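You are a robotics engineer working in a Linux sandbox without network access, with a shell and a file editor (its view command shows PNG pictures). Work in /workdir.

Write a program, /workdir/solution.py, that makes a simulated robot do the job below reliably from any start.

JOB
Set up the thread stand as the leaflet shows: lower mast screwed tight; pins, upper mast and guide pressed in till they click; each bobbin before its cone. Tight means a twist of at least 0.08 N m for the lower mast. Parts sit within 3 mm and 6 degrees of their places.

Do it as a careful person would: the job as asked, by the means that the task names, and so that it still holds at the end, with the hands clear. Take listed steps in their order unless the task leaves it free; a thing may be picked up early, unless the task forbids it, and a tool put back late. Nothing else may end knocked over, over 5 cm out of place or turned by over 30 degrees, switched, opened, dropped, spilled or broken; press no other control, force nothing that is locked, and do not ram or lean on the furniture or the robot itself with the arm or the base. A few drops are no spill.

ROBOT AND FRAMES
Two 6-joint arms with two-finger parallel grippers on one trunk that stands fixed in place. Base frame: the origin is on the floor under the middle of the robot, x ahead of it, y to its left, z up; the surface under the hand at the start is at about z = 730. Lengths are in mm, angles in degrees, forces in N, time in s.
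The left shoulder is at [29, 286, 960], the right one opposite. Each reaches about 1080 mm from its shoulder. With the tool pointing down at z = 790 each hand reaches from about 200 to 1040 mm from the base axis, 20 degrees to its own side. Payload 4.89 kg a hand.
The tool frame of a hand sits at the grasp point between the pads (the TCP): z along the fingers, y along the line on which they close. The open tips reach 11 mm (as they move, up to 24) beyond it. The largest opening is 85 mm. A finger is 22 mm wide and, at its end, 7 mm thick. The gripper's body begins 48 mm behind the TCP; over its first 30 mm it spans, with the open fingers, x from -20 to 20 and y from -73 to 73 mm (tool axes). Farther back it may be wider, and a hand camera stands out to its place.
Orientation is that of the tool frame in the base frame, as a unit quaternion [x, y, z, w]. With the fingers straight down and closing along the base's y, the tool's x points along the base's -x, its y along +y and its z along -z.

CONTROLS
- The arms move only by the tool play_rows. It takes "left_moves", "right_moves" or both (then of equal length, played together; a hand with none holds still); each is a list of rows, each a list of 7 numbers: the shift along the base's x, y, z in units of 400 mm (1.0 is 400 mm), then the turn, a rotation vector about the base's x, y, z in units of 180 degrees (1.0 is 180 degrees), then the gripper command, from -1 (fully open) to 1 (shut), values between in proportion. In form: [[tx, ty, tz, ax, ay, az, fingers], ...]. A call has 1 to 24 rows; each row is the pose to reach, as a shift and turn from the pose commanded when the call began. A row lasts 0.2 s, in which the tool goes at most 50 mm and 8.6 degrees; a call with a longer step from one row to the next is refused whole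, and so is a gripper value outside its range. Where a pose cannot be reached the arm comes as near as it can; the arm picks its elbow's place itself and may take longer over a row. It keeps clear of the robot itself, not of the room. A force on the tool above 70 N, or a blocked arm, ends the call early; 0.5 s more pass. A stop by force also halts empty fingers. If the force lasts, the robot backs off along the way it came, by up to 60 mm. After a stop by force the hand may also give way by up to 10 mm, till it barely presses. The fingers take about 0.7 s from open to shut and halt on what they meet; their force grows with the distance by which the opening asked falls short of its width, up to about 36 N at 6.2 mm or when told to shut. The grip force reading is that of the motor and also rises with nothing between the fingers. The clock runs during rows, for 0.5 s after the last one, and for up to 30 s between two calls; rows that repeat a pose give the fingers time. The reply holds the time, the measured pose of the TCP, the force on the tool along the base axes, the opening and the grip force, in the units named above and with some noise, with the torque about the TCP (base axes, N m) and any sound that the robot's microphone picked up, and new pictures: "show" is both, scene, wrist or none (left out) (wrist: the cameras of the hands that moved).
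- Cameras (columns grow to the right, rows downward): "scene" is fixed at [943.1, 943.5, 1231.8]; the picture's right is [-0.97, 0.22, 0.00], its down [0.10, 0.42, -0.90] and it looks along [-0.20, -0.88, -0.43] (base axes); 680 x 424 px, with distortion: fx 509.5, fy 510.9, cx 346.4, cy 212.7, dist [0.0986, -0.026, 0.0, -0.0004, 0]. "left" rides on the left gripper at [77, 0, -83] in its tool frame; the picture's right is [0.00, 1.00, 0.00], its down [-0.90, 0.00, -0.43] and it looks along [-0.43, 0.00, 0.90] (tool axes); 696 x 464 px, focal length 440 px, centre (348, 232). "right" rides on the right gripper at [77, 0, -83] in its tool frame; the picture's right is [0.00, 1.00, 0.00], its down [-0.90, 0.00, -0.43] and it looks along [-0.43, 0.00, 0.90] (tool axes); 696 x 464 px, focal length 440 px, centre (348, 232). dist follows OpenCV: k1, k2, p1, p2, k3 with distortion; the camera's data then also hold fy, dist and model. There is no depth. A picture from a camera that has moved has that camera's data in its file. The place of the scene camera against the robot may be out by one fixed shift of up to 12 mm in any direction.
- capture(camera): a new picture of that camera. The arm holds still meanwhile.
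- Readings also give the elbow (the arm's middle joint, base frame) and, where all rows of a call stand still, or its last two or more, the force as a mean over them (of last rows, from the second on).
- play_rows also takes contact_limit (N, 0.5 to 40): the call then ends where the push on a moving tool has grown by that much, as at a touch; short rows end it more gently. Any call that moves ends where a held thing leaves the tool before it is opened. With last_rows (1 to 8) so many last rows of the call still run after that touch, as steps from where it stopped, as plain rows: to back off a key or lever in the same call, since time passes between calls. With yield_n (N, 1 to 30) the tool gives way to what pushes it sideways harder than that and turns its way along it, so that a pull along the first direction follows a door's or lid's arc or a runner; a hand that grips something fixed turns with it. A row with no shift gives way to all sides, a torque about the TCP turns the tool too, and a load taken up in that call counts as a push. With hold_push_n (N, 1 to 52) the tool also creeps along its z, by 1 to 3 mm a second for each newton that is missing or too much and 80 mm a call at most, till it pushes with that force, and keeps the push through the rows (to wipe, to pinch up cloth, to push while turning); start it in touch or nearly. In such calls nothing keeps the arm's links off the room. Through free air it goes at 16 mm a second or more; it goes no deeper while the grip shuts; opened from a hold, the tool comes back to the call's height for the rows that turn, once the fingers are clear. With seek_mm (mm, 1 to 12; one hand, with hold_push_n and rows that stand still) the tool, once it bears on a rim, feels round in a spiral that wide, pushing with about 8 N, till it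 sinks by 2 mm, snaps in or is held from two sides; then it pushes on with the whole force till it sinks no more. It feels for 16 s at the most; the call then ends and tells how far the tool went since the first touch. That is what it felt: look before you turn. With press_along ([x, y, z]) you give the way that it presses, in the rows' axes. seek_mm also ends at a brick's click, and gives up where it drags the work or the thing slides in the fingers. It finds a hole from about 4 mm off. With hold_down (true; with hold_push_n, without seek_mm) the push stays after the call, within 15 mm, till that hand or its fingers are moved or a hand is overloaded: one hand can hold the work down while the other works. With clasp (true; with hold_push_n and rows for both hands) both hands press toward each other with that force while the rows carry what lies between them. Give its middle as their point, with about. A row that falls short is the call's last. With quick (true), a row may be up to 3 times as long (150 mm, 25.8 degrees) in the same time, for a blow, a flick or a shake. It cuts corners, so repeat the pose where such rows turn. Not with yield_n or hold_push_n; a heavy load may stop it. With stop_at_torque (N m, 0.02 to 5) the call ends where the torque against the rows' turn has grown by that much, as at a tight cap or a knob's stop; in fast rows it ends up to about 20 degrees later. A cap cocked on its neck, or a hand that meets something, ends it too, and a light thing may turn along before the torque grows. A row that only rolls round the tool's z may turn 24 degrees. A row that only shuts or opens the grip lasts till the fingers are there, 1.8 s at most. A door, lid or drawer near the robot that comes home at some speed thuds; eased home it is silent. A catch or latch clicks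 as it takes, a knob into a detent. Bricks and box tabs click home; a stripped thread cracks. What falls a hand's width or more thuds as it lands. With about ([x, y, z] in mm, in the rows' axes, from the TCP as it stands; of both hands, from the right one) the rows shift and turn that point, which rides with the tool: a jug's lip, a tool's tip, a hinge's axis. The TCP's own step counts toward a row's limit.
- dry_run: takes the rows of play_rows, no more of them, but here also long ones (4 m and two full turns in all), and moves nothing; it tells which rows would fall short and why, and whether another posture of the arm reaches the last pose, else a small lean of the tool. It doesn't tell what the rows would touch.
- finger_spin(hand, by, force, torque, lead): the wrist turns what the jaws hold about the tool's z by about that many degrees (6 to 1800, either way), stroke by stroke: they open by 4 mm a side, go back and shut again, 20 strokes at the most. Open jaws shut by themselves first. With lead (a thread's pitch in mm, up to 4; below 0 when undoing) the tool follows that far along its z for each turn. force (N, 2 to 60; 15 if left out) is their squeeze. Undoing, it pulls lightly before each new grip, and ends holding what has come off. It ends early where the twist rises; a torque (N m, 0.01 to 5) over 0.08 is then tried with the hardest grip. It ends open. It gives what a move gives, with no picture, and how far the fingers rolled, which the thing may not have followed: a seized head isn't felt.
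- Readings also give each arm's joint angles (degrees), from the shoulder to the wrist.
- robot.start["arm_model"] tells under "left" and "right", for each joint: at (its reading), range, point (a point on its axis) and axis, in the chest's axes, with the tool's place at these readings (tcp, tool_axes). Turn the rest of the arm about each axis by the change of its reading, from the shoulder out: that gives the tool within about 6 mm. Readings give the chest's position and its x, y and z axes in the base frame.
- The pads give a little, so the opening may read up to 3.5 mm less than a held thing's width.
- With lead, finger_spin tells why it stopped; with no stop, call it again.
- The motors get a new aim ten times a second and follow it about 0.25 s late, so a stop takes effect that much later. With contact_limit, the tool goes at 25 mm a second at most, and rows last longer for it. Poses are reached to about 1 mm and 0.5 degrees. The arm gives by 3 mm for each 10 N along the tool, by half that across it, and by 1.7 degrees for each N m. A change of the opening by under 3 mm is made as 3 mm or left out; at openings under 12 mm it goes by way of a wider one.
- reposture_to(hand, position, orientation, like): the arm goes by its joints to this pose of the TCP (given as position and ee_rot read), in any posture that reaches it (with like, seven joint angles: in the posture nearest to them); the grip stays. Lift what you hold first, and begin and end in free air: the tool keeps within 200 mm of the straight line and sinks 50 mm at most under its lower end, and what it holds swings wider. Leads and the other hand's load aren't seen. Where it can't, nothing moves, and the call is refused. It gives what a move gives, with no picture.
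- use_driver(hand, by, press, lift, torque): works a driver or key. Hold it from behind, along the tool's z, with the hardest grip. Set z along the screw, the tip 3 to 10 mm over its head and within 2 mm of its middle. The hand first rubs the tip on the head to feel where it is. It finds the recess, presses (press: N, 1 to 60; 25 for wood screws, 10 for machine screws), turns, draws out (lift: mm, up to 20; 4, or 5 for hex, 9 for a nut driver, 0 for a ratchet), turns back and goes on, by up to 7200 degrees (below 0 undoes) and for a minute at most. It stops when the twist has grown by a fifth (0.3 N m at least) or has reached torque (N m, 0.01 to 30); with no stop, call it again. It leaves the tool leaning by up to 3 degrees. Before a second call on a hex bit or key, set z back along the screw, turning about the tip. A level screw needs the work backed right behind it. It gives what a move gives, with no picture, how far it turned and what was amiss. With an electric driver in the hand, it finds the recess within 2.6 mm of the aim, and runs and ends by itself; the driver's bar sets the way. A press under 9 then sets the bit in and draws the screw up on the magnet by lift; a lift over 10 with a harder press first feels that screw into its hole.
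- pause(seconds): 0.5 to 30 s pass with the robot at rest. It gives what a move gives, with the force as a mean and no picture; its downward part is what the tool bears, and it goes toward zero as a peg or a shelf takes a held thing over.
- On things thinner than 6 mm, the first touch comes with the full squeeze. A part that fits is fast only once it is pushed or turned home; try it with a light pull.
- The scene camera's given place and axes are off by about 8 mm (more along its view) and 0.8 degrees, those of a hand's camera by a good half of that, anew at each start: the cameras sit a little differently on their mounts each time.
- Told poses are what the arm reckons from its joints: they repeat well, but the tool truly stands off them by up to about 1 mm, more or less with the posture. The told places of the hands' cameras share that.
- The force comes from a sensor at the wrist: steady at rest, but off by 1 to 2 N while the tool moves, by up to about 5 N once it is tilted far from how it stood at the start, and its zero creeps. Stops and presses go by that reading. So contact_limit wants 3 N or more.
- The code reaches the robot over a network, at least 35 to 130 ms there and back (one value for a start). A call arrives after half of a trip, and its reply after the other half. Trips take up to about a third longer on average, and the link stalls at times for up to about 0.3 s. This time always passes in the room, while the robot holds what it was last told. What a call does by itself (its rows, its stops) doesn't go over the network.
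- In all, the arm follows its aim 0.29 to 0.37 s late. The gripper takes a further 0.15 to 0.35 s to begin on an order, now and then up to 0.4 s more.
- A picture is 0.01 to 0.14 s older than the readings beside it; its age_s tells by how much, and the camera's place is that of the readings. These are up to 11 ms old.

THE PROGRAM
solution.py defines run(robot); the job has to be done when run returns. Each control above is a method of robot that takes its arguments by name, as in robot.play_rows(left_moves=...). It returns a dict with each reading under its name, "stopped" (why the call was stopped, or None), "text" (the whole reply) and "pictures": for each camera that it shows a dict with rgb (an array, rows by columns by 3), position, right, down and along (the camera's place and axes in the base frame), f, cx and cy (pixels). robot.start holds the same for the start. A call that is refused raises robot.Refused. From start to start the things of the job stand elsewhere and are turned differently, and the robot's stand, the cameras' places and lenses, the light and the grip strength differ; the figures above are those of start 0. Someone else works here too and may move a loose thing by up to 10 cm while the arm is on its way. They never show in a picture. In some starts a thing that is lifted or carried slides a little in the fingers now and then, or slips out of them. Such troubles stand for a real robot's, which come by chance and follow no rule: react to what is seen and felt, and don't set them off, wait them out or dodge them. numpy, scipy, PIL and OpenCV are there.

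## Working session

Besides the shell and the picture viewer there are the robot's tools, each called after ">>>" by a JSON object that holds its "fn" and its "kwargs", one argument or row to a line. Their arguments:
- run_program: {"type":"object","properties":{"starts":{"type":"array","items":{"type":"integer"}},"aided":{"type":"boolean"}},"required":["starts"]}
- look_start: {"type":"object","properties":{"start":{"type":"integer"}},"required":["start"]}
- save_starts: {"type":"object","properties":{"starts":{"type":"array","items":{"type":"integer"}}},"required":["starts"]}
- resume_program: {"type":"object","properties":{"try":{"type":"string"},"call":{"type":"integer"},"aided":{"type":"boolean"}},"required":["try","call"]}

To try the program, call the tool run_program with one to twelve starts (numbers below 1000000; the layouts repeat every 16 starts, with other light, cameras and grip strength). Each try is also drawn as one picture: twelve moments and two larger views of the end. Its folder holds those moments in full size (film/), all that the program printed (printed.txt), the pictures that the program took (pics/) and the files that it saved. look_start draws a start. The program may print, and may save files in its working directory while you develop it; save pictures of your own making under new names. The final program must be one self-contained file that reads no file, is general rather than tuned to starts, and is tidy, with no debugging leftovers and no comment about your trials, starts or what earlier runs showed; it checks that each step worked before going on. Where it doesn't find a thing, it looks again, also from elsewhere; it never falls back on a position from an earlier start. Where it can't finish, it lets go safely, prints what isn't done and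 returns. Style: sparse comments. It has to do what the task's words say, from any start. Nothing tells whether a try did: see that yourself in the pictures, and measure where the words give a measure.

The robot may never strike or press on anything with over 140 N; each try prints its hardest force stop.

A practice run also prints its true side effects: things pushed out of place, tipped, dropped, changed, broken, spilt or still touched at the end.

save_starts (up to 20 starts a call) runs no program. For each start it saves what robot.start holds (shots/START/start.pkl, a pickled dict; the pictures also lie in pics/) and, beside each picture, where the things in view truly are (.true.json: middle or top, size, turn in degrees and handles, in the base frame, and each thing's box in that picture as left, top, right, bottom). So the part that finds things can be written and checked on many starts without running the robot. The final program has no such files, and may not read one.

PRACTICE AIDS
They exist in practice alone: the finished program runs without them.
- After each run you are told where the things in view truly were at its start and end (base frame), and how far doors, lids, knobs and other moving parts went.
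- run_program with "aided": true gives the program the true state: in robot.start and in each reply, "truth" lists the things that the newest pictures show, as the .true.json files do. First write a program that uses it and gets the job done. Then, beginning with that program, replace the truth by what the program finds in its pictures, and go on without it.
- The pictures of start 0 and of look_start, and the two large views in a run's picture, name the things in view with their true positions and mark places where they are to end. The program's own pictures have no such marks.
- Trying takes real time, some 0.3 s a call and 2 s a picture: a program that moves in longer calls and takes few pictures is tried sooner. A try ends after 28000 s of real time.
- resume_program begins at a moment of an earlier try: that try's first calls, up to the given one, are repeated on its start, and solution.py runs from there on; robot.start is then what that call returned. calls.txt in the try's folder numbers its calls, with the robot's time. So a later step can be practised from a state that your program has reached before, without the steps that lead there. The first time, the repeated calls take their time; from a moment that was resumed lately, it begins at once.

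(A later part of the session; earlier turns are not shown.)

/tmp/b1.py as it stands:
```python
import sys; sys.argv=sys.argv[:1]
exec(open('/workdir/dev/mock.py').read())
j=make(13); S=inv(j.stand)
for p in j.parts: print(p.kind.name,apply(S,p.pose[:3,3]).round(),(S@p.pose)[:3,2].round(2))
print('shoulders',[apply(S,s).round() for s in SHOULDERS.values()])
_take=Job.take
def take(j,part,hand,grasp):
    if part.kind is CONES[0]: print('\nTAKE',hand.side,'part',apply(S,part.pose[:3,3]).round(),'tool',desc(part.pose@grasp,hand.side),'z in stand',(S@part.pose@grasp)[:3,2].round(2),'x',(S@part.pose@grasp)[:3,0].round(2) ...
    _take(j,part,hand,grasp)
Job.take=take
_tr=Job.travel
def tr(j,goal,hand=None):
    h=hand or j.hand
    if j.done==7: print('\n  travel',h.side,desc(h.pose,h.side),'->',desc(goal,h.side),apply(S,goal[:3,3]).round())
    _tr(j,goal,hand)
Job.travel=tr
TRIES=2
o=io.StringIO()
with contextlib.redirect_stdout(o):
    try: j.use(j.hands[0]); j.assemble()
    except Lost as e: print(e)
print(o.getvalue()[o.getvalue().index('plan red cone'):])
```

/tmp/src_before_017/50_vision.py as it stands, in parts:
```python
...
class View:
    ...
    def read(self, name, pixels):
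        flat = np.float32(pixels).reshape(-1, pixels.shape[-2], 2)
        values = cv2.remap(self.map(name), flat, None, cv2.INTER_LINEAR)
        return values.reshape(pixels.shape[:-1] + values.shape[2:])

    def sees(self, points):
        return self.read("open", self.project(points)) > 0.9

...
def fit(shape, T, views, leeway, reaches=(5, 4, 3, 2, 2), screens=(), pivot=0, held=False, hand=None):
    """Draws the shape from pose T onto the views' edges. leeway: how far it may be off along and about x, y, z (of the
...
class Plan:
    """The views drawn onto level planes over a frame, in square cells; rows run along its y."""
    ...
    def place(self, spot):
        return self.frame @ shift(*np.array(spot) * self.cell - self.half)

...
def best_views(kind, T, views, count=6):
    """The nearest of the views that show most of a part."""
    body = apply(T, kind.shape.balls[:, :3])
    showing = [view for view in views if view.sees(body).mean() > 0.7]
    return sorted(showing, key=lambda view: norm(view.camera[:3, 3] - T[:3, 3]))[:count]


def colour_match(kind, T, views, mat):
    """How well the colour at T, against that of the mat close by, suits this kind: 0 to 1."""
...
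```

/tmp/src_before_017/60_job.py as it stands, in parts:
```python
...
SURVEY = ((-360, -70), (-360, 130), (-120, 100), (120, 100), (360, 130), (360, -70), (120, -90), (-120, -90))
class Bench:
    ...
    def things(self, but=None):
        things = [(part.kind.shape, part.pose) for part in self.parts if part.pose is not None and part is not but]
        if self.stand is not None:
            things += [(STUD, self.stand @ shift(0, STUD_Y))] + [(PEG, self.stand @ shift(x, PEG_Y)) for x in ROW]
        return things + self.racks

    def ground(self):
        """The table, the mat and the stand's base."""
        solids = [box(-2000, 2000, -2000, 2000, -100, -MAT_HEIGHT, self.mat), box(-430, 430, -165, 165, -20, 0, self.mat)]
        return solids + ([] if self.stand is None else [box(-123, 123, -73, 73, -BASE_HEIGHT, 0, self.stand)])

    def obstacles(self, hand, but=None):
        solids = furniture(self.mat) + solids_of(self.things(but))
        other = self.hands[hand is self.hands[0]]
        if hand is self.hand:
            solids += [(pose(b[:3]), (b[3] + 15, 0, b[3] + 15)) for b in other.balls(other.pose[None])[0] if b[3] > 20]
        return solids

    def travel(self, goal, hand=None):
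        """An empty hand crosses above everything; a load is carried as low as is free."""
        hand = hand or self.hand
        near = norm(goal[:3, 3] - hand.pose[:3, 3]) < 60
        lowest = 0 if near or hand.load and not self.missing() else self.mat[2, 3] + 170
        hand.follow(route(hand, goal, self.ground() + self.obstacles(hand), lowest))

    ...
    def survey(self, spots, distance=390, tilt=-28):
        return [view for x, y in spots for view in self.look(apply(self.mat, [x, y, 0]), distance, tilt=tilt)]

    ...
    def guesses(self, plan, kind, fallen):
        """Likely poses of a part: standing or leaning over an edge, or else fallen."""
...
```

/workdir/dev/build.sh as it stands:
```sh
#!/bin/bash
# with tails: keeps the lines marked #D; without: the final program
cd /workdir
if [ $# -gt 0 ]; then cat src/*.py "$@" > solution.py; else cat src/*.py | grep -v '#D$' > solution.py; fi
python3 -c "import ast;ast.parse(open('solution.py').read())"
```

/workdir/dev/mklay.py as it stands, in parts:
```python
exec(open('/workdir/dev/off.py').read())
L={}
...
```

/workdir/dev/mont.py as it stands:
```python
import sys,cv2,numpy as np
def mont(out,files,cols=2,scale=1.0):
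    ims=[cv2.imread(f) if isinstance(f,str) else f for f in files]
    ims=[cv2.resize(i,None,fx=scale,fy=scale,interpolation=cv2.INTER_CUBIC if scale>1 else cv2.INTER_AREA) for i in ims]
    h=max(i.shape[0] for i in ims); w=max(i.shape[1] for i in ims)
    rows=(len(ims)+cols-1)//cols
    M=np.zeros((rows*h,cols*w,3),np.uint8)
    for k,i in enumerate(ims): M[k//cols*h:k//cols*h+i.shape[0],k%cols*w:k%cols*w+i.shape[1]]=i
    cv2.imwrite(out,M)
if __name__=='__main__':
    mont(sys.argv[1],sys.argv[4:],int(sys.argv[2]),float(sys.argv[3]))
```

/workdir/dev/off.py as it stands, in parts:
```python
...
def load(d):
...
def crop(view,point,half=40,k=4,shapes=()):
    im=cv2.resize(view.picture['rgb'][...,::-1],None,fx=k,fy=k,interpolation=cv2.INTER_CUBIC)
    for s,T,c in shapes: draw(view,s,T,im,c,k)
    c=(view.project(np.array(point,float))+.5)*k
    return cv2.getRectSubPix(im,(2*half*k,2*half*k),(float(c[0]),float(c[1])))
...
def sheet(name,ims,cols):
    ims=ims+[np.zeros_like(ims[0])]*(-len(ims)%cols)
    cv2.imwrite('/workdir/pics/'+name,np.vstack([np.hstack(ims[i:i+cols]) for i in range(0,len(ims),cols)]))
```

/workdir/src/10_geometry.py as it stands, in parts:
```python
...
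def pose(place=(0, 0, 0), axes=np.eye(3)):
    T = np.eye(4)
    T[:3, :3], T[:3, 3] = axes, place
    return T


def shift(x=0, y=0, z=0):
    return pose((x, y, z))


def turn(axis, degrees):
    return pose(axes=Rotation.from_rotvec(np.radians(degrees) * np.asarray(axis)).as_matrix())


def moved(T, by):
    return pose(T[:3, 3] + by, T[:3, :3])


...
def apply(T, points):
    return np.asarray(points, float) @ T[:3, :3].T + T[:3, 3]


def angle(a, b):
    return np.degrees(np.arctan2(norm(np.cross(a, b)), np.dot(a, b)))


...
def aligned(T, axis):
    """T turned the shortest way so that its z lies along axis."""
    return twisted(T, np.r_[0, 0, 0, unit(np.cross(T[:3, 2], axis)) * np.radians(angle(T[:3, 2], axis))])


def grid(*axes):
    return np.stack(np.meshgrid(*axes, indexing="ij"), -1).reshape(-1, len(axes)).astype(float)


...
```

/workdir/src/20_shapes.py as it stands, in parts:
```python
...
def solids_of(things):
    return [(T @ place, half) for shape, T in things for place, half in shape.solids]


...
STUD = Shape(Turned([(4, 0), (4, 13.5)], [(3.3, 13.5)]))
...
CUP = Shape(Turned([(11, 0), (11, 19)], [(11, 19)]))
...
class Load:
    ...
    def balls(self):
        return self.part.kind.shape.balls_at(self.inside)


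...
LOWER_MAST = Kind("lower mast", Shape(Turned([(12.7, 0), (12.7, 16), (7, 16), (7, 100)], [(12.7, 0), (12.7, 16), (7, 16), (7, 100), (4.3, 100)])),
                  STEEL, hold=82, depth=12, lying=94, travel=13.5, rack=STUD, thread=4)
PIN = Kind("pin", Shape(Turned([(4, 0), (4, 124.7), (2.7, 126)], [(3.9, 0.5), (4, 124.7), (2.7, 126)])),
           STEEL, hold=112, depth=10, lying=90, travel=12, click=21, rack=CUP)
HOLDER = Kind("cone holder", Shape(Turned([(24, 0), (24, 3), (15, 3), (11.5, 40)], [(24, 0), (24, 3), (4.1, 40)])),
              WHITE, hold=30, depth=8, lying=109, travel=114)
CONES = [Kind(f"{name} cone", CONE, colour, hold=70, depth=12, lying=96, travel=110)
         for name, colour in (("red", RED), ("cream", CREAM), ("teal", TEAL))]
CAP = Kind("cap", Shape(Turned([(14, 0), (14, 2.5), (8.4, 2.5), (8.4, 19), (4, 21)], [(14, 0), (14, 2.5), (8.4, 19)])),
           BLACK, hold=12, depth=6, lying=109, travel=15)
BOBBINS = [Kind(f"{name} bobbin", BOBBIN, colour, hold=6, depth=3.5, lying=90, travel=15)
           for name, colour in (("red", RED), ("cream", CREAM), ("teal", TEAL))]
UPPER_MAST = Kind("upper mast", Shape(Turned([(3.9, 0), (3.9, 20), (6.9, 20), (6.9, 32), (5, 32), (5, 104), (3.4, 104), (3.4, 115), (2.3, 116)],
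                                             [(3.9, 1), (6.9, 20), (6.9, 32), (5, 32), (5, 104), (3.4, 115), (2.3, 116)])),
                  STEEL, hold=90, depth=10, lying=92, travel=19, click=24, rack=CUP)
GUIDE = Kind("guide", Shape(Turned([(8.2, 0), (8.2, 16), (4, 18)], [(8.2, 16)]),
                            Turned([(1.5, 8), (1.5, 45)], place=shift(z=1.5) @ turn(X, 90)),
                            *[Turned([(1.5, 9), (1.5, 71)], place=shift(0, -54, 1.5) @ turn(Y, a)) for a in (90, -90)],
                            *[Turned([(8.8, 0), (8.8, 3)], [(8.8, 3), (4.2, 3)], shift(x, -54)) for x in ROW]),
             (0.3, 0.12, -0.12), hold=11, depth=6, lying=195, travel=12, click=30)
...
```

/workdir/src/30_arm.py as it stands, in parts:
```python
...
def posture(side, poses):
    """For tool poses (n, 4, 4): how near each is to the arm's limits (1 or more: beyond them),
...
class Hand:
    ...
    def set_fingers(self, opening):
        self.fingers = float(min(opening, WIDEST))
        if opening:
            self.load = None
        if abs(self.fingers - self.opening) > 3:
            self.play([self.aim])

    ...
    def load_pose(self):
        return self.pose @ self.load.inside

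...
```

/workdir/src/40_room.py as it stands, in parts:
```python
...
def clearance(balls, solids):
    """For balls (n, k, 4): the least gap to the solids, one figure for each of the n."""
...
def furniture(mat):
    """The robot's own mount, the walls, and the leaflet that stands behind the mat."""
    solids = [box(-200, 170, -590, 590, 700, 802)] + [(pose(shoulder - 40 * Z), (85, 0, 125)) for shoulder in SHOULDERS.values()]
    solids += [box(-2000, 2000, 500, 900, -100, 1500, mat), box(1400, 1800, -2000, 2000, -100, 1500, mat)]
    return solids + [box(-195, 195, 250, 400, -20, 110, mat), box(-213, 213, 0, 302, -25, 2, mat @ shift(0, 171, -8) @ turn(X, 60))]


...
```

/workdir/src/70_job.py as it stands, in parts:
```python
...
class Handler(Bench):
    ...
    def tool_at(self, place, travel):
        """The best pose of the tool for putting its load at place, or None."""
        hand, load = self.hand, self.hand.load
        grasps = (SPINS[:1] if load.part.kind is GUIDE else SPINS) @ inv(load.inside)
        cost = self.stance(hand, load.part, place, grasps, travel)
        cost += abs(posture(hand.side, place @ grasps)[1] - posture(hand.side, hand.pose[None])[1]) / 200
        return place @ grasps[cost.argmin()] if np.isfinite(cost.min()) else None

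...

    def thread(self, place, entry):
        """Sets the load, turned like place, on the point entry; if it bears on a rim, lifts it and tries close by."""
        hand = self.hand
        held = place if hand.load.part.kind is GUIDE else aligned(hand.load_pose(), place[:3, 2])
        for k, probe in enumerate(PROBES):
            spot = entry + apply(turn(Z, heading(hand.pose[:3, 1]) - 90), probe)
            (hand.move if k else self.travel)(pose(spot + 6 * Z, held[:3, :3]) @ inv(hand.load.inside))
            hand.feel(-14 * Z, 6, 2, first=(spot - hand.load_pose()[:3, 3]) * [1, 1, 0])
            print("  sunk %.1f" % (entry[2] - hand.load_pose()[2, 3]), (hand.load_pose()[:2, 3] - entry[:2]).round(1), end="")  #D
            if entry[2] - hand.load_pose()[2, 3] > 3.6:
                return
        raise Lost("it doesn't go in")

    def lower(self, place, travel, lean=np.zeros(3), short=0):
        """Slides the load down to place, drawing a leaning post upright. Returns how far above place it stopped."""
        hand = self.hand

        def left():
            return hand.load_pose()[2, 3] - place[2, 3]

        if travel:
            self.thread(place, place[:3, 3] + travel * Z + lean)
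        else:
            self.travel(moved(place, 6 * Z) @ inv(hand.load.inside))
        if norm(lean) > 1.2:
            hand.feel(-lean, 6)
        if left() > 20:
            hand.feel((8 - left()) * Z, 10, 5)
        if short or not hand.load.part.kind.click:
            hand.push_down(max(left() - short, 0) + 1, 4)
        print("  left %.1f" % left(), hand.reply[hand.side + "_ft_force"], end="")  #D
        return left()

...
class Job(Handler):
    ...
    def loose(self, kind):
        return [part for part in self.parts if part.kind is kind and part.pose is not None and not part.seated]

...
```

```bash
cd /workdir; python3 - <<'E'
def sub(f,a,b,n=1):
    s=open(f).read(); assert s.count(a)>=1,(f,a); assert n!=1 or s.count(a)==1,(f,a,s.count(a)); open(f,'w').write(s.replace(a,b))
f='src/70_job.py'
sub(f,'''    def thread(self, place, entry):
        """Sets the load, turned like place, on the point entry; if it bears on a rim, lifts it and tries close by."""
        hand = self.hand
        held = place if hand.load.part.kind is GUIDE else aligned(hand.load_pose(), place[:3, 2])
''','''    def thread(self, entry, axes):
        """Sets the load, turned to these axes, on the point entry; if it bears on a rim, lifts it and tries close by."""
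        hand = self.hand
''')
sub(f,"pose(spot + 6 * Z, held[:3, :3])","pose(spot + 6 * Z, axes)")
sub(f,'''        if travel:
            self.thread(place, place[:3, 3] + travel * Z + lean)
        else:
            self.travel(moved(place, 6 * Z) @ inv(hand.load.inside))
''','''        axes = (place if hand.load.part.kind is GUIDE else aligned(hand.load_pose(), place[:3, 2]))[:3, :3]
        if travel:
            self.thread(place[:3, 3] + travel * Z + lean, axes)
        else:
            self.travel(pose(place[:3, 3] + 6 * Z, axes) @ inv(hand.load.inside))
''')
E
python3 /tmp/b1.py | tail -22 | cut -c1-200; python3 dev/mock.py 13
```

```text
  sunk 8.0 [0. 0.]  left -4.1 0  OK t 270
plan cream cone right cost 0.1 tilt 0 tip 58.0 close 1.00 [0. 0. 0.] 0.0 grip 43.3/43.3 0N
  sunk 8.0 [0. 0.]  left -4.1 0  OK t 301
plan teal cone right cost 3.4 tilt 50 tip 62.3 close 1.00 [0. 0. 0.] 0.0 grip 43.3/43.3 0N
  sunk 8.0 [0. 0.]  left -4.1 0  OK t 336
plan cap right cost 0.9 tilt 10 tip 6.1 close 1.00 [0. 0. 0.] 0.0 grip 16.8/16.8 0N
  sunk 8.0 [0. 0.]  left -4.1 0  OK t 365
plan cap right cost 0.5 tilt 0 tip 6.0 close 1.00 [0. 0. 0.] 0.0 grip 16.8/16.8 0N
  sunk 8.0 [0. 0.]  left -4.1 0  OK t 390
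plan cap right cost 0.5 tilt 0 tip 6.0 close 1.00 [0. 0. 0.] 0.0 grip 16.8/16.8 0N
  sunk 8.0 [0. 0.]  left -4.1 0  OK t 415
plan red bobbin right cost 1.4 tilt 10 tip 4.5 close 1.00 [0. 0. 0.] 0.0 grip 19.5/19.5 0N
  sunk 8.0 [0. 0.]  left -4.1 0  OK t 441
plan cream bobbin left cost 4.0 tilt 10 tip 4.5 close 1.00 [0. 0. 0.] 0.0 grip 19.5/19.5 0N
  sunk 8.0 [0. 0.]  left -4.1 0  OK t 476
plan teal bobbin left cost 1.5 tilt 10 tip 4.5 close 1.00 [0. 0. 0.] 0.0 grip 19.5/19.5 0N
  sunk 8.0 [0. 0.]  left -4.1 0  OK t 502
plan upper mast left cost 1.3 tilt 10 tip 80.2 close 1.00 [0. 0. 0.] 0.0 grip 10.0/10.0 0N
  sunk 8.0 [ 0. -0.]  left 11.0 0  OK t 523
plan guide left cost 0.5 tilt 10 tip 5.1 close 1.00 [0. 0. 0.] 0.0 grip 16.4/16.4 0N
  sunk 8.0 [0. 0.]  left 4.0 0  OK t 546

13 t550 cpu49 l10 l30 l30 l40 l30 l30 l30 l0 r-75!10.1 r10 r0 r50 r10 r0 r0 r10 l10 l10 l10 l10 []
```

```bash
cd /workdir
dev/build.sh dev/rec.py
```

```text
(no output)
```

>>> {"fn": "run_program", "kwargs": {
  "starts": [49]
}}

```text
start 49: the program ran to its end; ended at 447 s after 190 calls; force stops 0; side effects: none; picture: runs/017_start49/film.png
truly, at the start (base frame, mm): stand base middle [424.0, 554.0, 754.0], turned -90.0 degrees; cone holder middle [399.0, 736.0, 759.0], turned -90.0 degrees; red thread cone middle [557.0, 405.0, 786.0], turned 66.0 degrees; spool cap middle [607.0, 220.0, 749.0], turned 115.0 degrees; red wound bobbin middle [554.0, 624.0, 745.0], turned -90.0 degrees; cone holder middle [453.0, 945.0, 759.0], turned -21.0 degrees; cream thread cone middle [293.0, 597.0, 786.0], turned -179.0 degrees; spool cap middle [343.0, 709.0, 749.0], turned -110.0 degrees; cream wound bobbin middle [554.0, 504.0, 745.0], turned -90.0 degrees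; cone holder middle [527.0, 910.0, 759.0], turned -71.0 degrees; teal thread cone middle [501.0, 745.0, 786.0], turned -165.0 degrees; spool cap middle [274.0, 489.0, 746.0], turned -98.0 degrees; teal wound bobbin middle [554.0, 564.0, 745.0], turned -90.0 degrees; spool pin middle [564.0, 859.0, 802.0], turned -90.0 degrees; spool pin middle [564.0, 804.0, 802.0], turned -90.0 degrees; spool pin middle [564.0, 749.0, 802.0], turned -90.0 degrees
truly, at the end (base frame, mm): stand base middle [424.0, 554.0, 754.0], turned -90.0 degrees; cone holder middle [399.0, 736.0, 759.0], turned -90.0 degrees; red thread cone middle [557.0, 405.0, 786.0], turned 66.0 degrees; spool cap middle [551.0, 152.0, 749.0], turned 112.0 degrees; red wound bobbin middle [554.0, 624.0, 745.0], turned -90.0 degrees; cone holder middle [453.0, 945.0, 759.0], turned -21.0 degrees; cream thread cone middle [293.0, 597.0, 786.0], turned -179.0 degrees; spool cap middle [343.0, 709.0, 749.0], turned -110.0 degrees; cream wound bobbin middle [554.0, 504.0, 745.0], turned -90.0 degrees; cone holder middle [527.0, 910.0, 759.0], turned -71.0 degrees; teal thread cone middle [501.0, 745.0, 786.0], turned -165.0 degrees; spool cap middle [274.0, 489.0, 746.0], turned -98.0 degrees; teal wound bobbin middle [554.0, 564.0, 745.0], turned -90.0 degrees; spool pin middle [564.0, 859.0, 802.0], turned -90.0 degrees; spool pin middle [424.0, 553.0, 806.0], turned -105.0 degrees; spool pin middle [425.0, 634.0, 806.0], turned -90.0 degrees
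 c54] seat 0.80 [ 1.6  0.5 -0. ]  OK t 189
plan pin left cost 0.6 tilt 0 tip 102.0 [v18 c56] close 0.93 [-0.4 -0.  -0. ] 0.1 grip 8.0/8.0 40N
 [v19 c62] hand 0.90 0.90 [-0.  -0.1 -0.1] 0.5   stand 0.94 [ 0.6 -1.  -0.1]  sunk 6.3 [0.1 0.1]  left 5.7 [0.1, 0.2, 0.9]  push left -0.1 True [-0.9, 0.3, 1.3] [v20 c68] seat 0.84 [-1.7 -0.2 -0. ]  OK t 218
plan pin left cost 0.6 tilt 0 tip 102.0 [v21 c70] close 0.88 [ 0.3  0.2 -0. ] 0.6 grip 8.0/8.0 41N
 [v22 c76] hand 0.78 0.78 [ 0.3 -0.4  0.3] 0.3   stand 0.95 [ 0.1  0.5 -0. ]  sunk 5.3 [-0.4  0.1]  left 6.7 [-0.3, -0.4, 0.3]  push left 0.8 True [-0.5, 0.5, 1.3] [v23 c82] seat 0.78 [ 0.9 -0.1 -0. ]  OK t 245
plan pin left cost 0.6 tilt 0 tip 102.0plan pin left cost 10.6 tilt -90 tip 112.0 [v24 c85] close 0.32 [4.2 0.1 6.7] 4.8pin: it is not where it was
 [v25 c87] [v26 c89] [v27 c91]  spot cap 0.89 [401. 129. -15.] 0
plan pin left cost 9.1 tilt -75 tip 112.8 [v28 c93] close 0.58 [ 4.5 -0.2  2.2] 1.6 grip 0.0/8.0 29N
pin: the fingers didn't close on it
 [v29 c100] [v30 c102] [v31 c104]  spot pin 0.69 [423.  13.  -6.] 92
plan pin left cost 6.6 tilt -75 tip 112.0 [v32 c106] close 0.63 [ 0.2 -1.8  5.4] 1.9 grip 0.0/8.0 33N
pin: the fingers didn't close on it
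 [v33 c113] [v34 c115] [v35 c117]plan pin left cost 7.1 tilt -75 tip 112.8 [v36 c119] close 0.60 [ 1.3 -1.9  2.8] 0.3 grip 0.0/8.0 33N
pin: the fingers didn't close on it
 [v37 c126] [v38 c128] [v39 c130]plan pin left cost 0.6 tilt 0 tip 102.0plan pin left cost 8.1 tilt -90 tip 112.0 [v40 c132] close 0.69 [ 0.4 -2.8 -1.9] 1.5 grip 0.0/8.0 33N
pin: the fingers didn't close on it
 [v41 c139] [v42 c141] [v43 c143]plan pin left cost 7.1 tilt -75 tip 112.8 [v44 c145] close 0.58 [-0.  -2.   2.5] 0.2 grip 0.0/8.0 33N
pin: the fingers didn't close on it
 [v45 c152] [v46 c154] [v47 c156]plan pin left cost 7.1 tilt -75 tip 112.8 [v48 c158] close 0.61 [ 0.7 -2.5  1.4] 1.1 grip 0.0/8.0 33N
pin: the fingers didn't close on it
 [v49 c165] [v50 c167] [v51 c169]plan pin left cost 7.1 tilt -75 tip 112.8 [v52 c171] close 0.60 [ 0.6 -2.4  2.5] 0.2 grip 0.0/8.0 32N
pin: the fingers didn't close on it
 [v53 c178] [v54 c180] [v55 c182]plan pin left cost 7.1 tilt -75 tip 112.8 [v56 c184] close 0.57 [ 0.4 -2.6  1.2] 1.0 grip 0.0/8.0 33N
pin: the fingers didn't close on it
Stopped: the pin could not be fitted. Not done: pin, cone holder, cone holder, cone holder, red cone, cream cone, teal cone, cap, cap, cap, red bobbin, cream bobbin, teal bobbin, upper mast, guide
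real 459 s, cpu 36 s
```

```bash
cd /workdir; head -8 runs/017*/printed.txt | cut -c1-200; cat > /tmp/b2.py <<'E'
exec(open('/workdir/dev/off.py').read())
j,V,r=load('runs/017_start49'); st=r['states'][0]
for p,(T,s) in zip(j.parts,st['parts']): print(p.kind.name,apply(inv(st['stand']),T[:3,3]).round(),round(angle(T[:3,2],Z)))
ims=[]
P=np.array([564,859,802.])
for i,v in enumerate(V[:14]):
    if v.sees(P[None])[0]:
        im=crop(v,P,100,2); cv2.putText(im,'v%d'%i,(4,14),0,.5,(0,255,255)); ims.append(im)
for i in (24,28,32):
    v=V[i]; T=[T for (T,s),p in zip(v.rec['parts'],j.parts) if p.kind is PIN and not s][0]
    im=crop(v,apply(T,60*Z),200,1,[(PIN.shape,T,(0,0,255))]); cv2.putText(im,'v%d'%i,(4,14),0,.5,(0,255,255)); ims.append(im)
sheet('a.png',ims,4)
E
python3 /tmp/b2.py
```

```text
calib left 14 0.94 [423.3 554.9 755.2] -90.09
mat [  0.4  25.8 -16.1]
  spot pin 0.68 [201. 182.   5.] 99
plan lower mast left cost 0.1 tilt 0 tip 70.0 [v14 c32] close 0.87 [ 0.1  0.3 -0. ] 0.4 grip 14.1/14.0 40N
 [v15 c38] hand 0.82 0.82 [-0.1 -0.1 -0. ] 0.0   stand 0.96 [-0.4  0.2 -0.2]  sunk 8.0 [0.2 0.3]  left 3.9 [-0.2, -0.1, -2.0] [v16 c45] close 0.87 [ 0.8 -0.8  0.1] 0.2 grip 14.1/14.0 41N
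  spin 930.0 None [477.8 554.4 850.1]
  spin 19.0 the twist at the wrist rose to the torque asked for [478.5 554.8 850. ]
 [v17 c54] seat 0.80 [ 1.6  0.5 -0. ]  OK t 189
lower mast [275. 135. -15.] 0
pin [-194.  140.  -17.] 1
pin [-249.  139.  -16.] 1
pin [201. 182.   5.] 99
cone holder [-182.  -25.  -16.] 0
cone holder [-391.   29.  -17.] 0
cone holder [-356.  103.  -17.] 0
red cone [149. 133. -16.] 0
cream cone [ -42. -131.  -16.] 0
teal cone [-191.   77.  -17.] 0
cap [334. 183. -15.] 0
cap [-154.  -81.  -16.] 0
cap [  65. -146.  -18.] 28
red bobbin [-70. 130. -17.] 0
cream bobbin [ 50. 130. -16.] 0
teal bobbin [-10. 130. -16.] 0
upper mast [330. 125. -15.] 0
guide [260. -26. -15.] 0
```

View /workdir/pics/a.png

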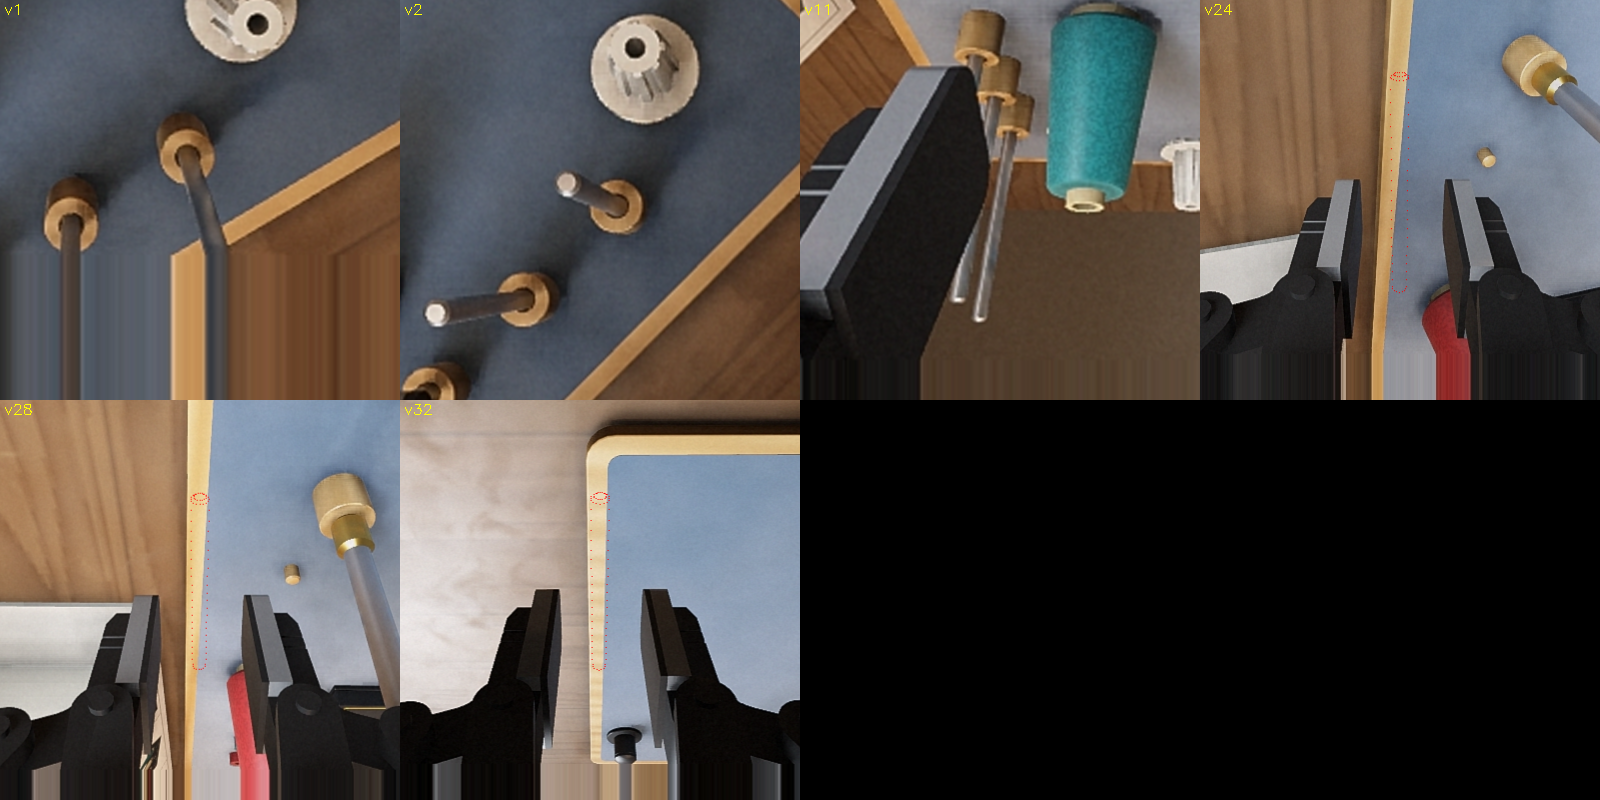

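```bash
cd /workdir; cat > /tmp/b3.py <<'E'
exec(open('/workdir/dev/off.py').read())
j,V,r=load('runs/017_start49'); st=r['states'][0]; j.stand=st['stand']; V=V[:14]; j.hand=V[0].hand
plan = Plan(V, j.mat @ shift(0, 45), (500, 270), 2)
for T in j.guesses(plan,PIN,False):
    near=best_views(PIN,T,V); screens=j.things()+[(CUP,T)]
    T2,s=fit(PIN.shape,T,near,(4,4,3,6,6,4),(5,4,3,2),screens,PIN.shape.middle[2])
    print(apply(inv(j.stand),T[:3,3]).round(),[V.index(v) for v in near],round(s,2),round(colour_match(PIN,T2,near,j.mat),2) if near else None,apply(inv(j.stand),T2[:3,3]).round(),round(angle(T2[:3,2],Z)))
T=j.stand@shift(-305,140,-16)
print([(i,round(v.sees(apply(T,PIN.shape.balls[:,:3])).mean(),2)) for i,v in enumerate(V)])
mont('pics/a.png',[v.picture['rgb'][...,::-1].copy() for v in V[:9]],3,.75)
E
python3 /tmp/b3.py
```

```text
[-250.  140.  -17.] [2, 3, 8] 0.78 0.93 [-249.  140.  -17.] 0
[-194.  140.  -17.] [3, 0] 0.83 0.99 [-195.  140.  -17.] 0
[-304.  140.  -17.] [2, 11] 0.75 0.55 [-304.  138.  -16.] 1
[332. 126. -15.] [5] 0.71 1.0 [334. 124. -15.] 1
[276. 132. -15.] [4, 5] 0.47 0.92 [276. 132. -16.] 0
[-68. 127. -16.] [9, 13, 12, 10, 3, 0] 0.27 0.99 [-67. 127. -17.] 1
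[ 335. -102.  -15.] [6] 0.42 0.91 [335. -99. -15.] 1
[-378.   24.  -17.] [1, 2, 11] 0.41 0.99 [-377.   24.  -16.] 1
[ 52. 127. -16.] [11, 13, 10, 12, 4, 3] 0.29 0.98 [ 51. 127. -16.] 0
[336. 184. -15.] [5] 0.38 0.74 [334. 181. -15.] 3
[-151.  -82.  -16.] [8, 1, 11] 0.23 0.91 [-151.  -81.  -17.] 0
[334. 184. -24.] [5] 0.32 0.72 [333. 183. -24.] 1
[(0, np.float64(0.0)), (1, np.float64(0.69)), (2, np.float64(1.0)), (3, np.float64(0.19)), (4, np.float64(0.0)), (5, np.float64(0.0)), (6, np.float64(0.0)), (7, np.float64(0.0)), (8, np.float64(0.38)), (9, np.float64(0.0)), (10, np.float64(0.0)), (11, np.float64(1.0)), (12, np.float64(0.0)), (13, np.float64(0.0))]
```

View /workdir/pics/a.png

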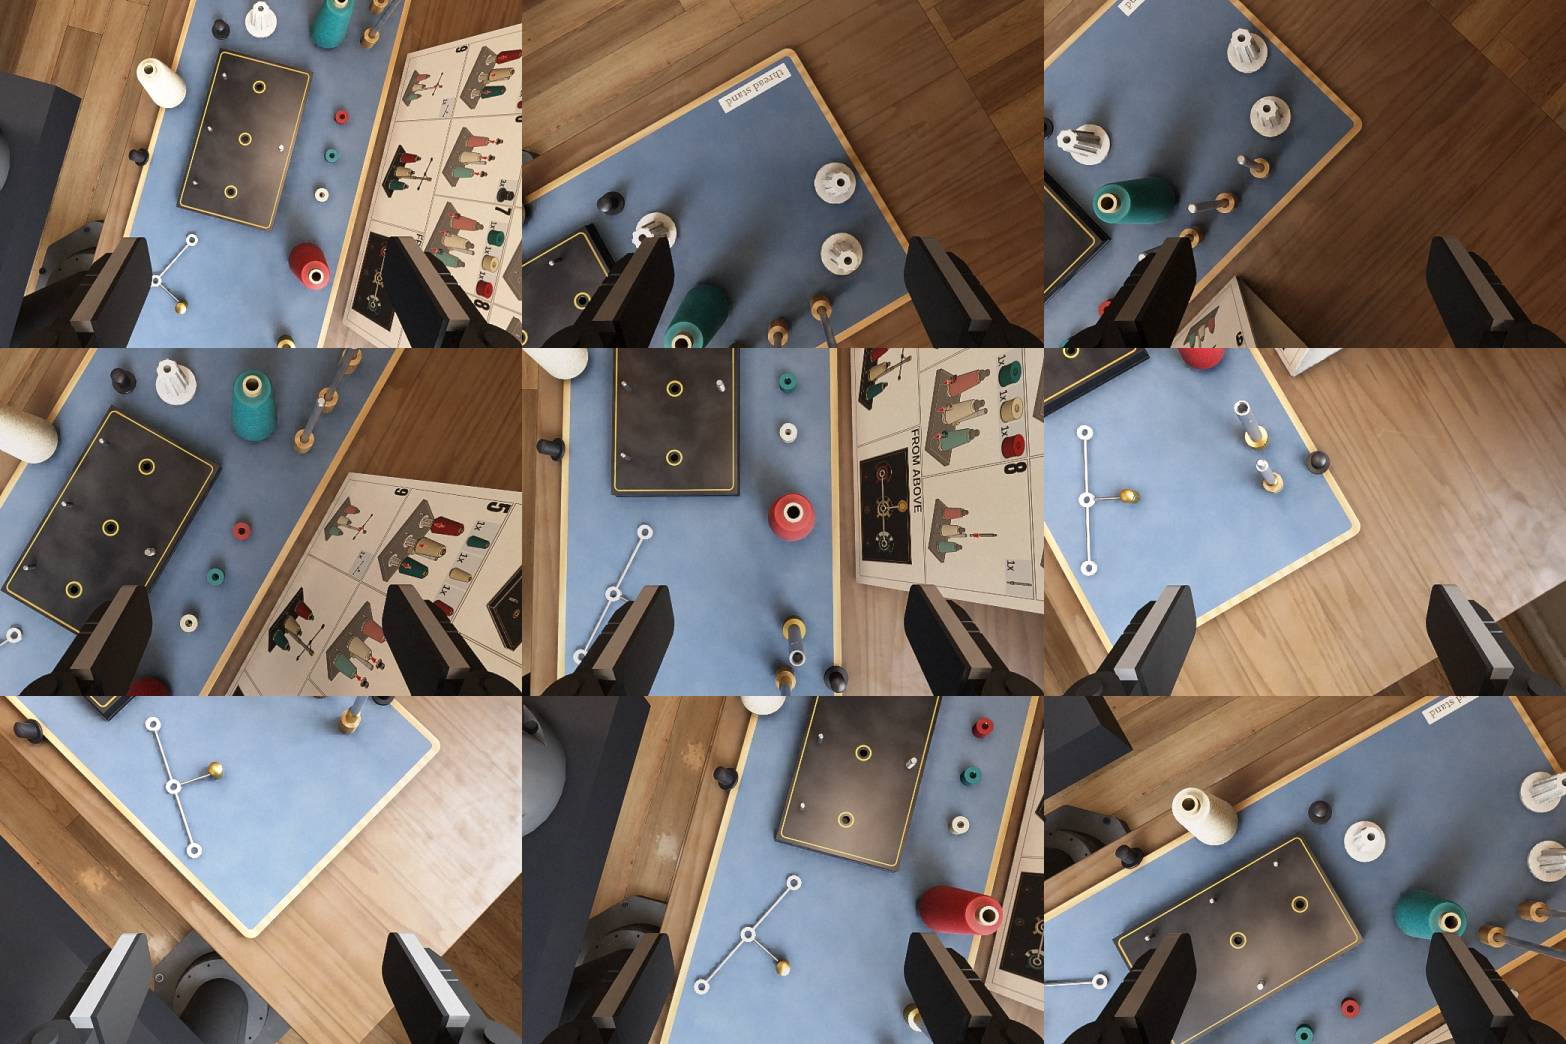

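```bash
cd /workdir; cat > dev/t_drop.py <<'E'

# ---- dev tail: drops parts, then surveys
_cm=colour_match
def colour_match(kind,*a): return 1 if kind.rack else _cm(kind,*a)
def _drops(j):
    rng=np.random.default_rng(int(j.stand[0,3]*10))
    todo=[(LOWER_MAST,30),(PIN,35),(PIN,15),(UPPER_MAST,100),(HOLDER,125),(HOLDER,60),(CAP,130),(CAP,130),(BOBBINS[0],35),(BOBBINS[1],60),(CONES[2],130),(GUIDE,200)]
    used=[]
    for kind,h in todo:
        try:
            parts=[p for p in j.loose(kind)]
            solids=furniture(j.mat)+solids_of(j.things())
            spots=apply(j.mat,grid(range(-300,301,30),range(-90,91,30),[0])); spots=spots[clearance(np.c_[spots,0*spots[:,0]+30][:,None],solids)>25]
            spots=[s for s in rng.permutation(spots) if all(norm(s-u)>70 for u in used)]
            for s in spots[:6]:
                place=moved(aligned(j.mat,Z),s-j.mat[:3,3]+(h+16*(clearance(np.r_[s,12][None,None],j.ground()[2:])[0]<0))*Z)
                if choice:=j.plan(parts,place,0): break
            used.append(s); j.take(*choice); j.travel(j.tool_at(place,0))
            print('DROP',kind.name,h,apply(inv(j.stand),s).round()); j.hand.set_fingers(85); j.robot.pause(seconds=1)
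        except Lost as e: print('lost',e)
    j.survey(SURVEY); j.survey(SURVEY,330,15)
Job.assemble=_drops
E
dev/build.sh dev/rec.py dev/t_drop.py
```

```text
(no output)
```

>>> {"fn": "run_program", "kwargs": {
  "starts": [54,56],
  "aided": true
}}

```text
start 54: the program crashed; ended at 235 s after 104 calls; force stops 0; side effects: none; picture: runs/018_start54/film.png
truly, at the start (base frame, mm): stand base middle [425.0, 550.0, 754.0], turned -90.0 degrees; cone holder middle [400.0, 732.0, 759.0], turned -90.0 degrees; red thread cone middle [475.0, 360.0, 786.0], turned -54.0 degrees; spool cap middle [323.0, 590.0, 749.0], turned -82.0 degrees; red wound bobbin middle [578.0, 423.0, 745.0], turned -12.0 degrees; cone holder middle [569.0, 947.0, 759.0], turned 55.0 degrees; cream thread cone middle [443.0, 930.0, 786.0], turned 26.0 degrees; spool cap middle [296.0, 533.0, 749.0], turned 138.0 degrees; cream wound bobbin middle [490.0, 710.0, 745.0], turned 94.0 degrees; cone holder middle [352.0, 844.0, 759.0], turned 66.0 degrees; teal thread cone middle [485.0, 765.0, 786.0], turned -90.0 degrees; spool cap middle [605.0, 249.0, 749.0], turned -142.0 degrees; teal wound bobbin middle [555.0, 560.0, 745.0], turned -90.0 degrees; spool pin middle [565.0, 855.0, 802.0], turned -90.0 degrees; spool pin middle [565.0, 800.0, 802.0], turned -90.0 degrees; spool pin middle [565.0, 745.0, 802.0], turned -90.0 degrees
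truly, at the end (base frame, mm): stand base middle [425.0, 550.0, 754.0], turned -90.0 degrees; cone holder middle [482.0, 459.0, 775.0], turned -121.0 degrees; red thread cone middle [475.0, 360.0, 786.0], turned -54.0 degrees; spool cap middle [391.0, 816.0, 749.0], turned -63.0 degrees; red wound bobbin middle [578.0, 423.0, 745.0], turned -12.0 degrees; cone holder middle [569.0, 947.0, 759.0], turned 55.0 degrees; cream thread cone middle [443.0, 930.0, 786.0], turned 26.0 degrees; spool cap middle [296.0, 533.0, 749.0], turned 138.0 degrees; cream wound bobbin middle [490.0, 710.0, 745.0], turned 94.0 degrees; cone holder middle [393.0, 736.0, 759.0], turned 54.0 degrees; teal thread cone middle [485.0, 765.0, 786.0], turned -90.0 degrees; spool cap middle [542.0, 639.0, 749.0], turned -111.0 degrees; teal wound bobbin middle [555.0, 560.0, 745.0], turned -90.0 degrees; spool pin middle [565.0, 855.0, 802.0], turned -90.0 degrees; spool pin middle [417.0, 874.0, 743.0], turned -111.0 degrees; spool pin middle [401.0, 695.0, 743.0], turned -107.0 degrees
calib left 14 0.92 [426.3 550.6 753.3] -89.9
mat [  1.2  26.5 -16. ]
  spot cone holder 0.63 [-397.  144.  -15.] 0
plan lower mast left cost 0.1 tilt 0 tip 70.0 [v14 c32] close 0.90 [ 0.1  0.  -0. ] 0.2 grip 13.9/14.0 28N
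DROP lower mast 30 [ 31.  -4. -16.]
plan pin left cost 0.6 tilt 0 tip 102.0 [v15 c41] close 0.92 [ 0.7 -0.3 -0. ] 0.2 grip 7.9/8.0 28N
DROP pin 35 [-89.  27. -16.]
plan pin left cost 0.6 tilt 0 tip 102.0 [v16 c50] close 0.91 [ 0.7 -0.4 -0. ] 0.0 grip 7.9/8.0 28N
DROP pin 15 [-299.   57.  -16.]
plan upper mast left cost 1.2 tilt 0 tip 80.0 [v17 c59] close 0.89 [-0.4 -0.3  0. ] 0.3 grip 10.0/10.0 27N
DROP upper mast 100 [151. -34. -16.]
  !! 65 heard: thud
plan cone holder left cost 0.1 tilt 0 tip 22.0 [v18 c68] close 0.86 [ 0.8  0.3 -0. ] 0.0 grip 26.8/26.4 28N
DROP cone holder 125 [ 91.  56. -16.]
  !! 74 heard: thud
plan cone holder left cost 0.1 tilt 0 tip 22.0 [v19 c77] close 0.86 [ 0.6  0.2 -0.2] 0.0 grip 26.4/26.4 28N
DROP cone holder 60 [-179.  -33.  -16.]
plan cap left cost 0.1 tilt 0 tip 6.0 [v20 c86] close 0.87 [-0.1 -0.6  0. ] 0.0 grip 16.3/16.8 28N
DROP cap 130 [-89. 117. -16.]
  !! 93 heard: thud
plan cap left cost 0.5 tilt 10 tip 6.1 [v21 c97] close 0.94 [-0.2 -0.2  0.4] 0.0 grip 16.8/16.8 27N
DROP cap 130 [-269.  -33.  -16.]
  !! 103 heard: thud
real 206 s, cpu 19 s
Traceback (most recent call last):
  File "solution.py", line 1457, in run
    try: _run(r)
         ~~~~^^^
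  File "solution.py", line 1407, in run
    stage()
    ~~~~~^^
  File "solution.py", line 1480, in _drops
    used.append(s); j.take(*choice); j.travel(j.tool_at(place,0))
                    ~~~~~~^^^^^^^^^
  File "solution.py", line 1088, in take
    self.grip(part, grasp)
    ~~~~~~~~~^^^^^^^^^^^^^
  File "solution.py", line 1067, in grip
    self.travel(part.pose @ grasp @ shift(z=-STAND_OFF))
                ~~~~~~~~~~^~~~~~~
ValueError: matmul: Input operand 0 does not have enough dimensions (has 0, gufunc core with signature (n?,k),(k,m?)->(n?,m?) requires 1)

start 56: the program crashed; ended at 249 s after 113 calls; force stops 0; side effects: none; picture: runs/018_start56/film.png
truly, at the start (base frame, mm): stand base middle [725.0, 53.0, 754.0], turned -135.0 degrees; cone holder middle [836.0, 199.0, 759.0], turned -135.0 degrees; red thread cone middle [682.0, -204.0, 786.0], turned -43.0 degrees; spool cap middle [498.0, -258.0, 749.0], turned 134.0 degrees; red wound bobbin middle [753.0, -138.0, 745.0], turned -179.0 degrees; cone holder middle [973.0, 225.0, 759.0], turned 108.0 degrees; cream thread cone middle [1040.0, 277.0, 786.0], turned -9.0 degrees; spool cap middle [680.0, 162.0, 749.0], turned 24.0 degrees; cream wound bobbin middle [731.0, -93.0, 745.0], turned -64.0 degrees; cone holder middle [770.0, 315.0, 756.0], turned 156.0 degrees; teal thread cone middle [908.0, 133.0, 786.0], turned 60.0 degrees; spool cap middle [437.0, -168.0, 749.0], turned -169.0 degrees; teal wound bobbin middle [824.0, -32.0, 745.0], turned -135.0 degrees; spool pin middle [1039.0, 169.0, 802.0], turned -135.0 degrees; spool pin middle [1001.0, 131.0, 802.0], turned -135.0 degrees; spool pin middle [962.0, 92.0, 802.0], turned -135.0 degrees
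truly, at the end (base frame, mm): stand base middle [725.0, 53.0, 754.0], turned -135.0 degrees; cone holder middle [610.0, -133.0, 759.0], turned -165.0 degrees; red thread cone middle [682.0, -204.0, 786.0], turned -43.0 degrees; spool cap middle [498.0, -258.0, 749.0], turned 134.0 degrees; red wound bobbin middle [893.0, 226.0, 745.0], turned -157.0 degrees; cone holder middle [973.0, 225.0, 759.0], turned 108.0 degrees; cream thread cone middle [1040.0, 277.0, 786.0], turned -9.0 degrees; spool cap middle [808.0, 184.0, 749.0], turned 27.0 degrees; cream wound bobbin middle [731.0, -93.0, 745.0], turned -64.0 degrees; cone holder middle [575.0, -9.0, 759.0], turned 128.0 degrees; teal thread cone middle [908.0, 133.0, 786.0], turned 60.0 degrees; spool cap middle [699.0, 34.0, 765.0], turned -130.0 degrees; teal wound bobbin middle [836.0, -37.0, 745.0], turned -134.0 degrees; spool pin middle [1039.0, 170.0, 802.0], turned -135.0 degrees; spool pin middle [893.0, 312.0, 802.0], turned -124.0 degrees; spool pin middle [652.0, -124.0, 743.0], turned -11.0 degrees
calib left 14 0.95 [724.7  52.3 754.2] -135.03
mat [ -1.9  26.5 -15.9]
plan lower mast left cost 0.5 tilt 10 tip 70.2 [v14 c31] close 0.87 [ 0.  -0.3 -0. ] 0.3 grip 14.1/14.0 37N
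DROP lower mast 30 [-92. 116. -15.]
plan pin left cost 1.9 tilt 30 tip 103.3 [v15 c41] close 0.96 [ 0.  -0.2  0. ] 0.1 grip 8.0/8.0 37N
DROP pin 35 [118.  27. -16.]
plan pin left cost 2.1 tilt 30 tip 103.3 [v16 c50] close 0.94 [-0.1 -1.2  0. ] 0.6 grip 8.0/8.0 37N
DROP pin 15 [-302.  -64.  -16.]
plan upper mast left cost 1.3 tilt 10 tip 80.2 [v17 c59] close 0.87 [-0.1 -0.   0. ] 0.2 grip 9.9/10.0 37N
DROP upper mast 100 [-62.  26. -16.]
  !! 65 heard: thud
plan cone holder left cost 0.1 tilt 0 tip 22.0 [v18 c68] close 0.85 [0.  0.4 0.6] 0.4 grip 25.9/26.4 37N
DROP cone holder 125 [148. -63. -16.]
  !! 74 heard: thud
plan cone holder left cost 0.1 tilt 0 tip 22.0 [v19 c77] close 0.87 [-0.1 -0.2 -0.2] 0.0 grip 26.2/26.4 37N
DROP cone holder 60 [208.  57. -16.]
plan cap left cost 0.1 tilt 0 tip 6.0 [v20 c87] close 0.90 [ 0.3 -0.4  0. ] 0.0 grip 16.6/16.8 36N
DROP cap 130 [-152.  -34.  -16.]
  !! 93 heard: thud
plan cap left cost 0.1 tilt 0 tip 6.0 [v21 c96] close 0.87 [ 0.2 -0.2 -0.3] 0.0 grip 16.6/16.8 36N
DROP cap 130 [ 28.  -3. -16.]
  !! 102 heard: thud
plan red bobbin left cost 0.9 tilt 10 tip 4.5 [v22 c105] close 0.96 [ 0.1  0.2 -0. ] 0.0 grip 19.8/19.5 37N
DROP red bobbin 35 [-242.   -4.  -16.]
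real 213 s, cpu 21 s
Traceback (most recent call last):
  File "solution.py", line 1457, in run
    try: _run(r)
         ~~~~^^^
  File "solution.py", line 1407, in run
    stage()
    ~~~~~^^
  File "solution.py", line 1480, in _drops
    used.append(s); j.take(*choice); j.travel(j.tool_at(place,0))
                    ~~~~~~^^^^^^^^^
  File "solution.py", line 1088, in take
    self.grip(part, grasp)
    ~~~~~~~~~^^^^^^^^^^^^^
  File "solution.py", line 1067, in grip
    self.travel(part.pose @ grasp @ shift(z=-STAND_OFF))
                ~~~~~~~~~~^~~~~~~
ValueError: matmul: Input operand 0 does not have enough dimensions (has 0, gufunc core with signature (n?,k),(k,m?)->(n?,m?) requires 1)
```

```bash
cd /workdir; cat > dev/mk_drop2.py <<'E'
import pickle,sys,base64,subprocess,numpy as np
r=pickle.load(open('/workdir/runs/'+sys.argv[1]+'/rec.pkl','rb')); v=r['views'][-1]
parts=list(v['parts']); i=min((i for i,(T,s) in enumerate(parts) if T is not None),key=lambda i:np.linalg.norm(parts[i][0][:3,3]-(v['aim']@[0,0,80,1])[:3])); parts[i]=(None,False)
st=dict(mat=r['mat'],stand=r['stand'],mounts=r['mounts'],parts=parts,racks=v['racks'])
open('/tmp/tail.py','w').write('''
import base64 as _b
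_ST=_pk.loads(_b.b64decode(%r))
def _bearings(self):
    self.mat,self.stand=_ST['mat'],_ST['stand']; self.racks=[(CUP if c else STUD,T) for c,T in _ST['racks']]
    for p,(T,s) in zip(self.parts,_ST['parts']): p.pose,p.seated=T,s
    self.hand=self.hands[0]; self.hand.mount=_ST['mounts']['left']; self.hand.calibrated=True
Job.get_bearings=_bearings
def _drops(j):
    for kind,h,tilt,(x,y) in %s:
        try:
            place=moved(aligned(j.mat,Z),apply(j.mat,[x,y,h])-j.mat[:3,3])
            choice=j.plan(j.loose(kind),place,0)
            if not choice: continue
            j.take(*choice); T=j.tool_at(place,0)
            opts=[pose(T[:3,3],(turn(Z,a)@turn(Y,tilt)@turn(Z,-a)@T)[:3,:3]) for a in range(0,360,20)]
            opts=[o for o in opts if posture('left',o[None])[0][0]<.8]
            j.travel(max(opts,key=lambda o:clearance(j.hand.balls(o[None]),j.ground()+j.obstacles(j.hand))[0]))
            print('DROP',kind.name,h); j.hand.set_fingers(85); j.robot.pause(seconds=1)
        except Lost as e: print('lost',e)
    j.survey(SURVEY); j.survey(SURVEY,330,15)
Job.assemble=_drops
'''%(base64.b64encode(pickle.dumps(st)),sys.argv[2]))
subprocess.check_call(['/workdir/dev/build.sh','dev/rec.py','/tmp/tail.py']); print(len(r['log']))
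E
python3 dev/mk_drop2.py 018_start56 "[(CONES[0],90,60,(370,60)),(HOLDER,90,75,(-350,-60)),(CAP,90,80,(200,-80)),(BOBBINS[1],90,75,(150,100)),(GUIDE,200,15,(300,-60))]"
```

```text
113
```

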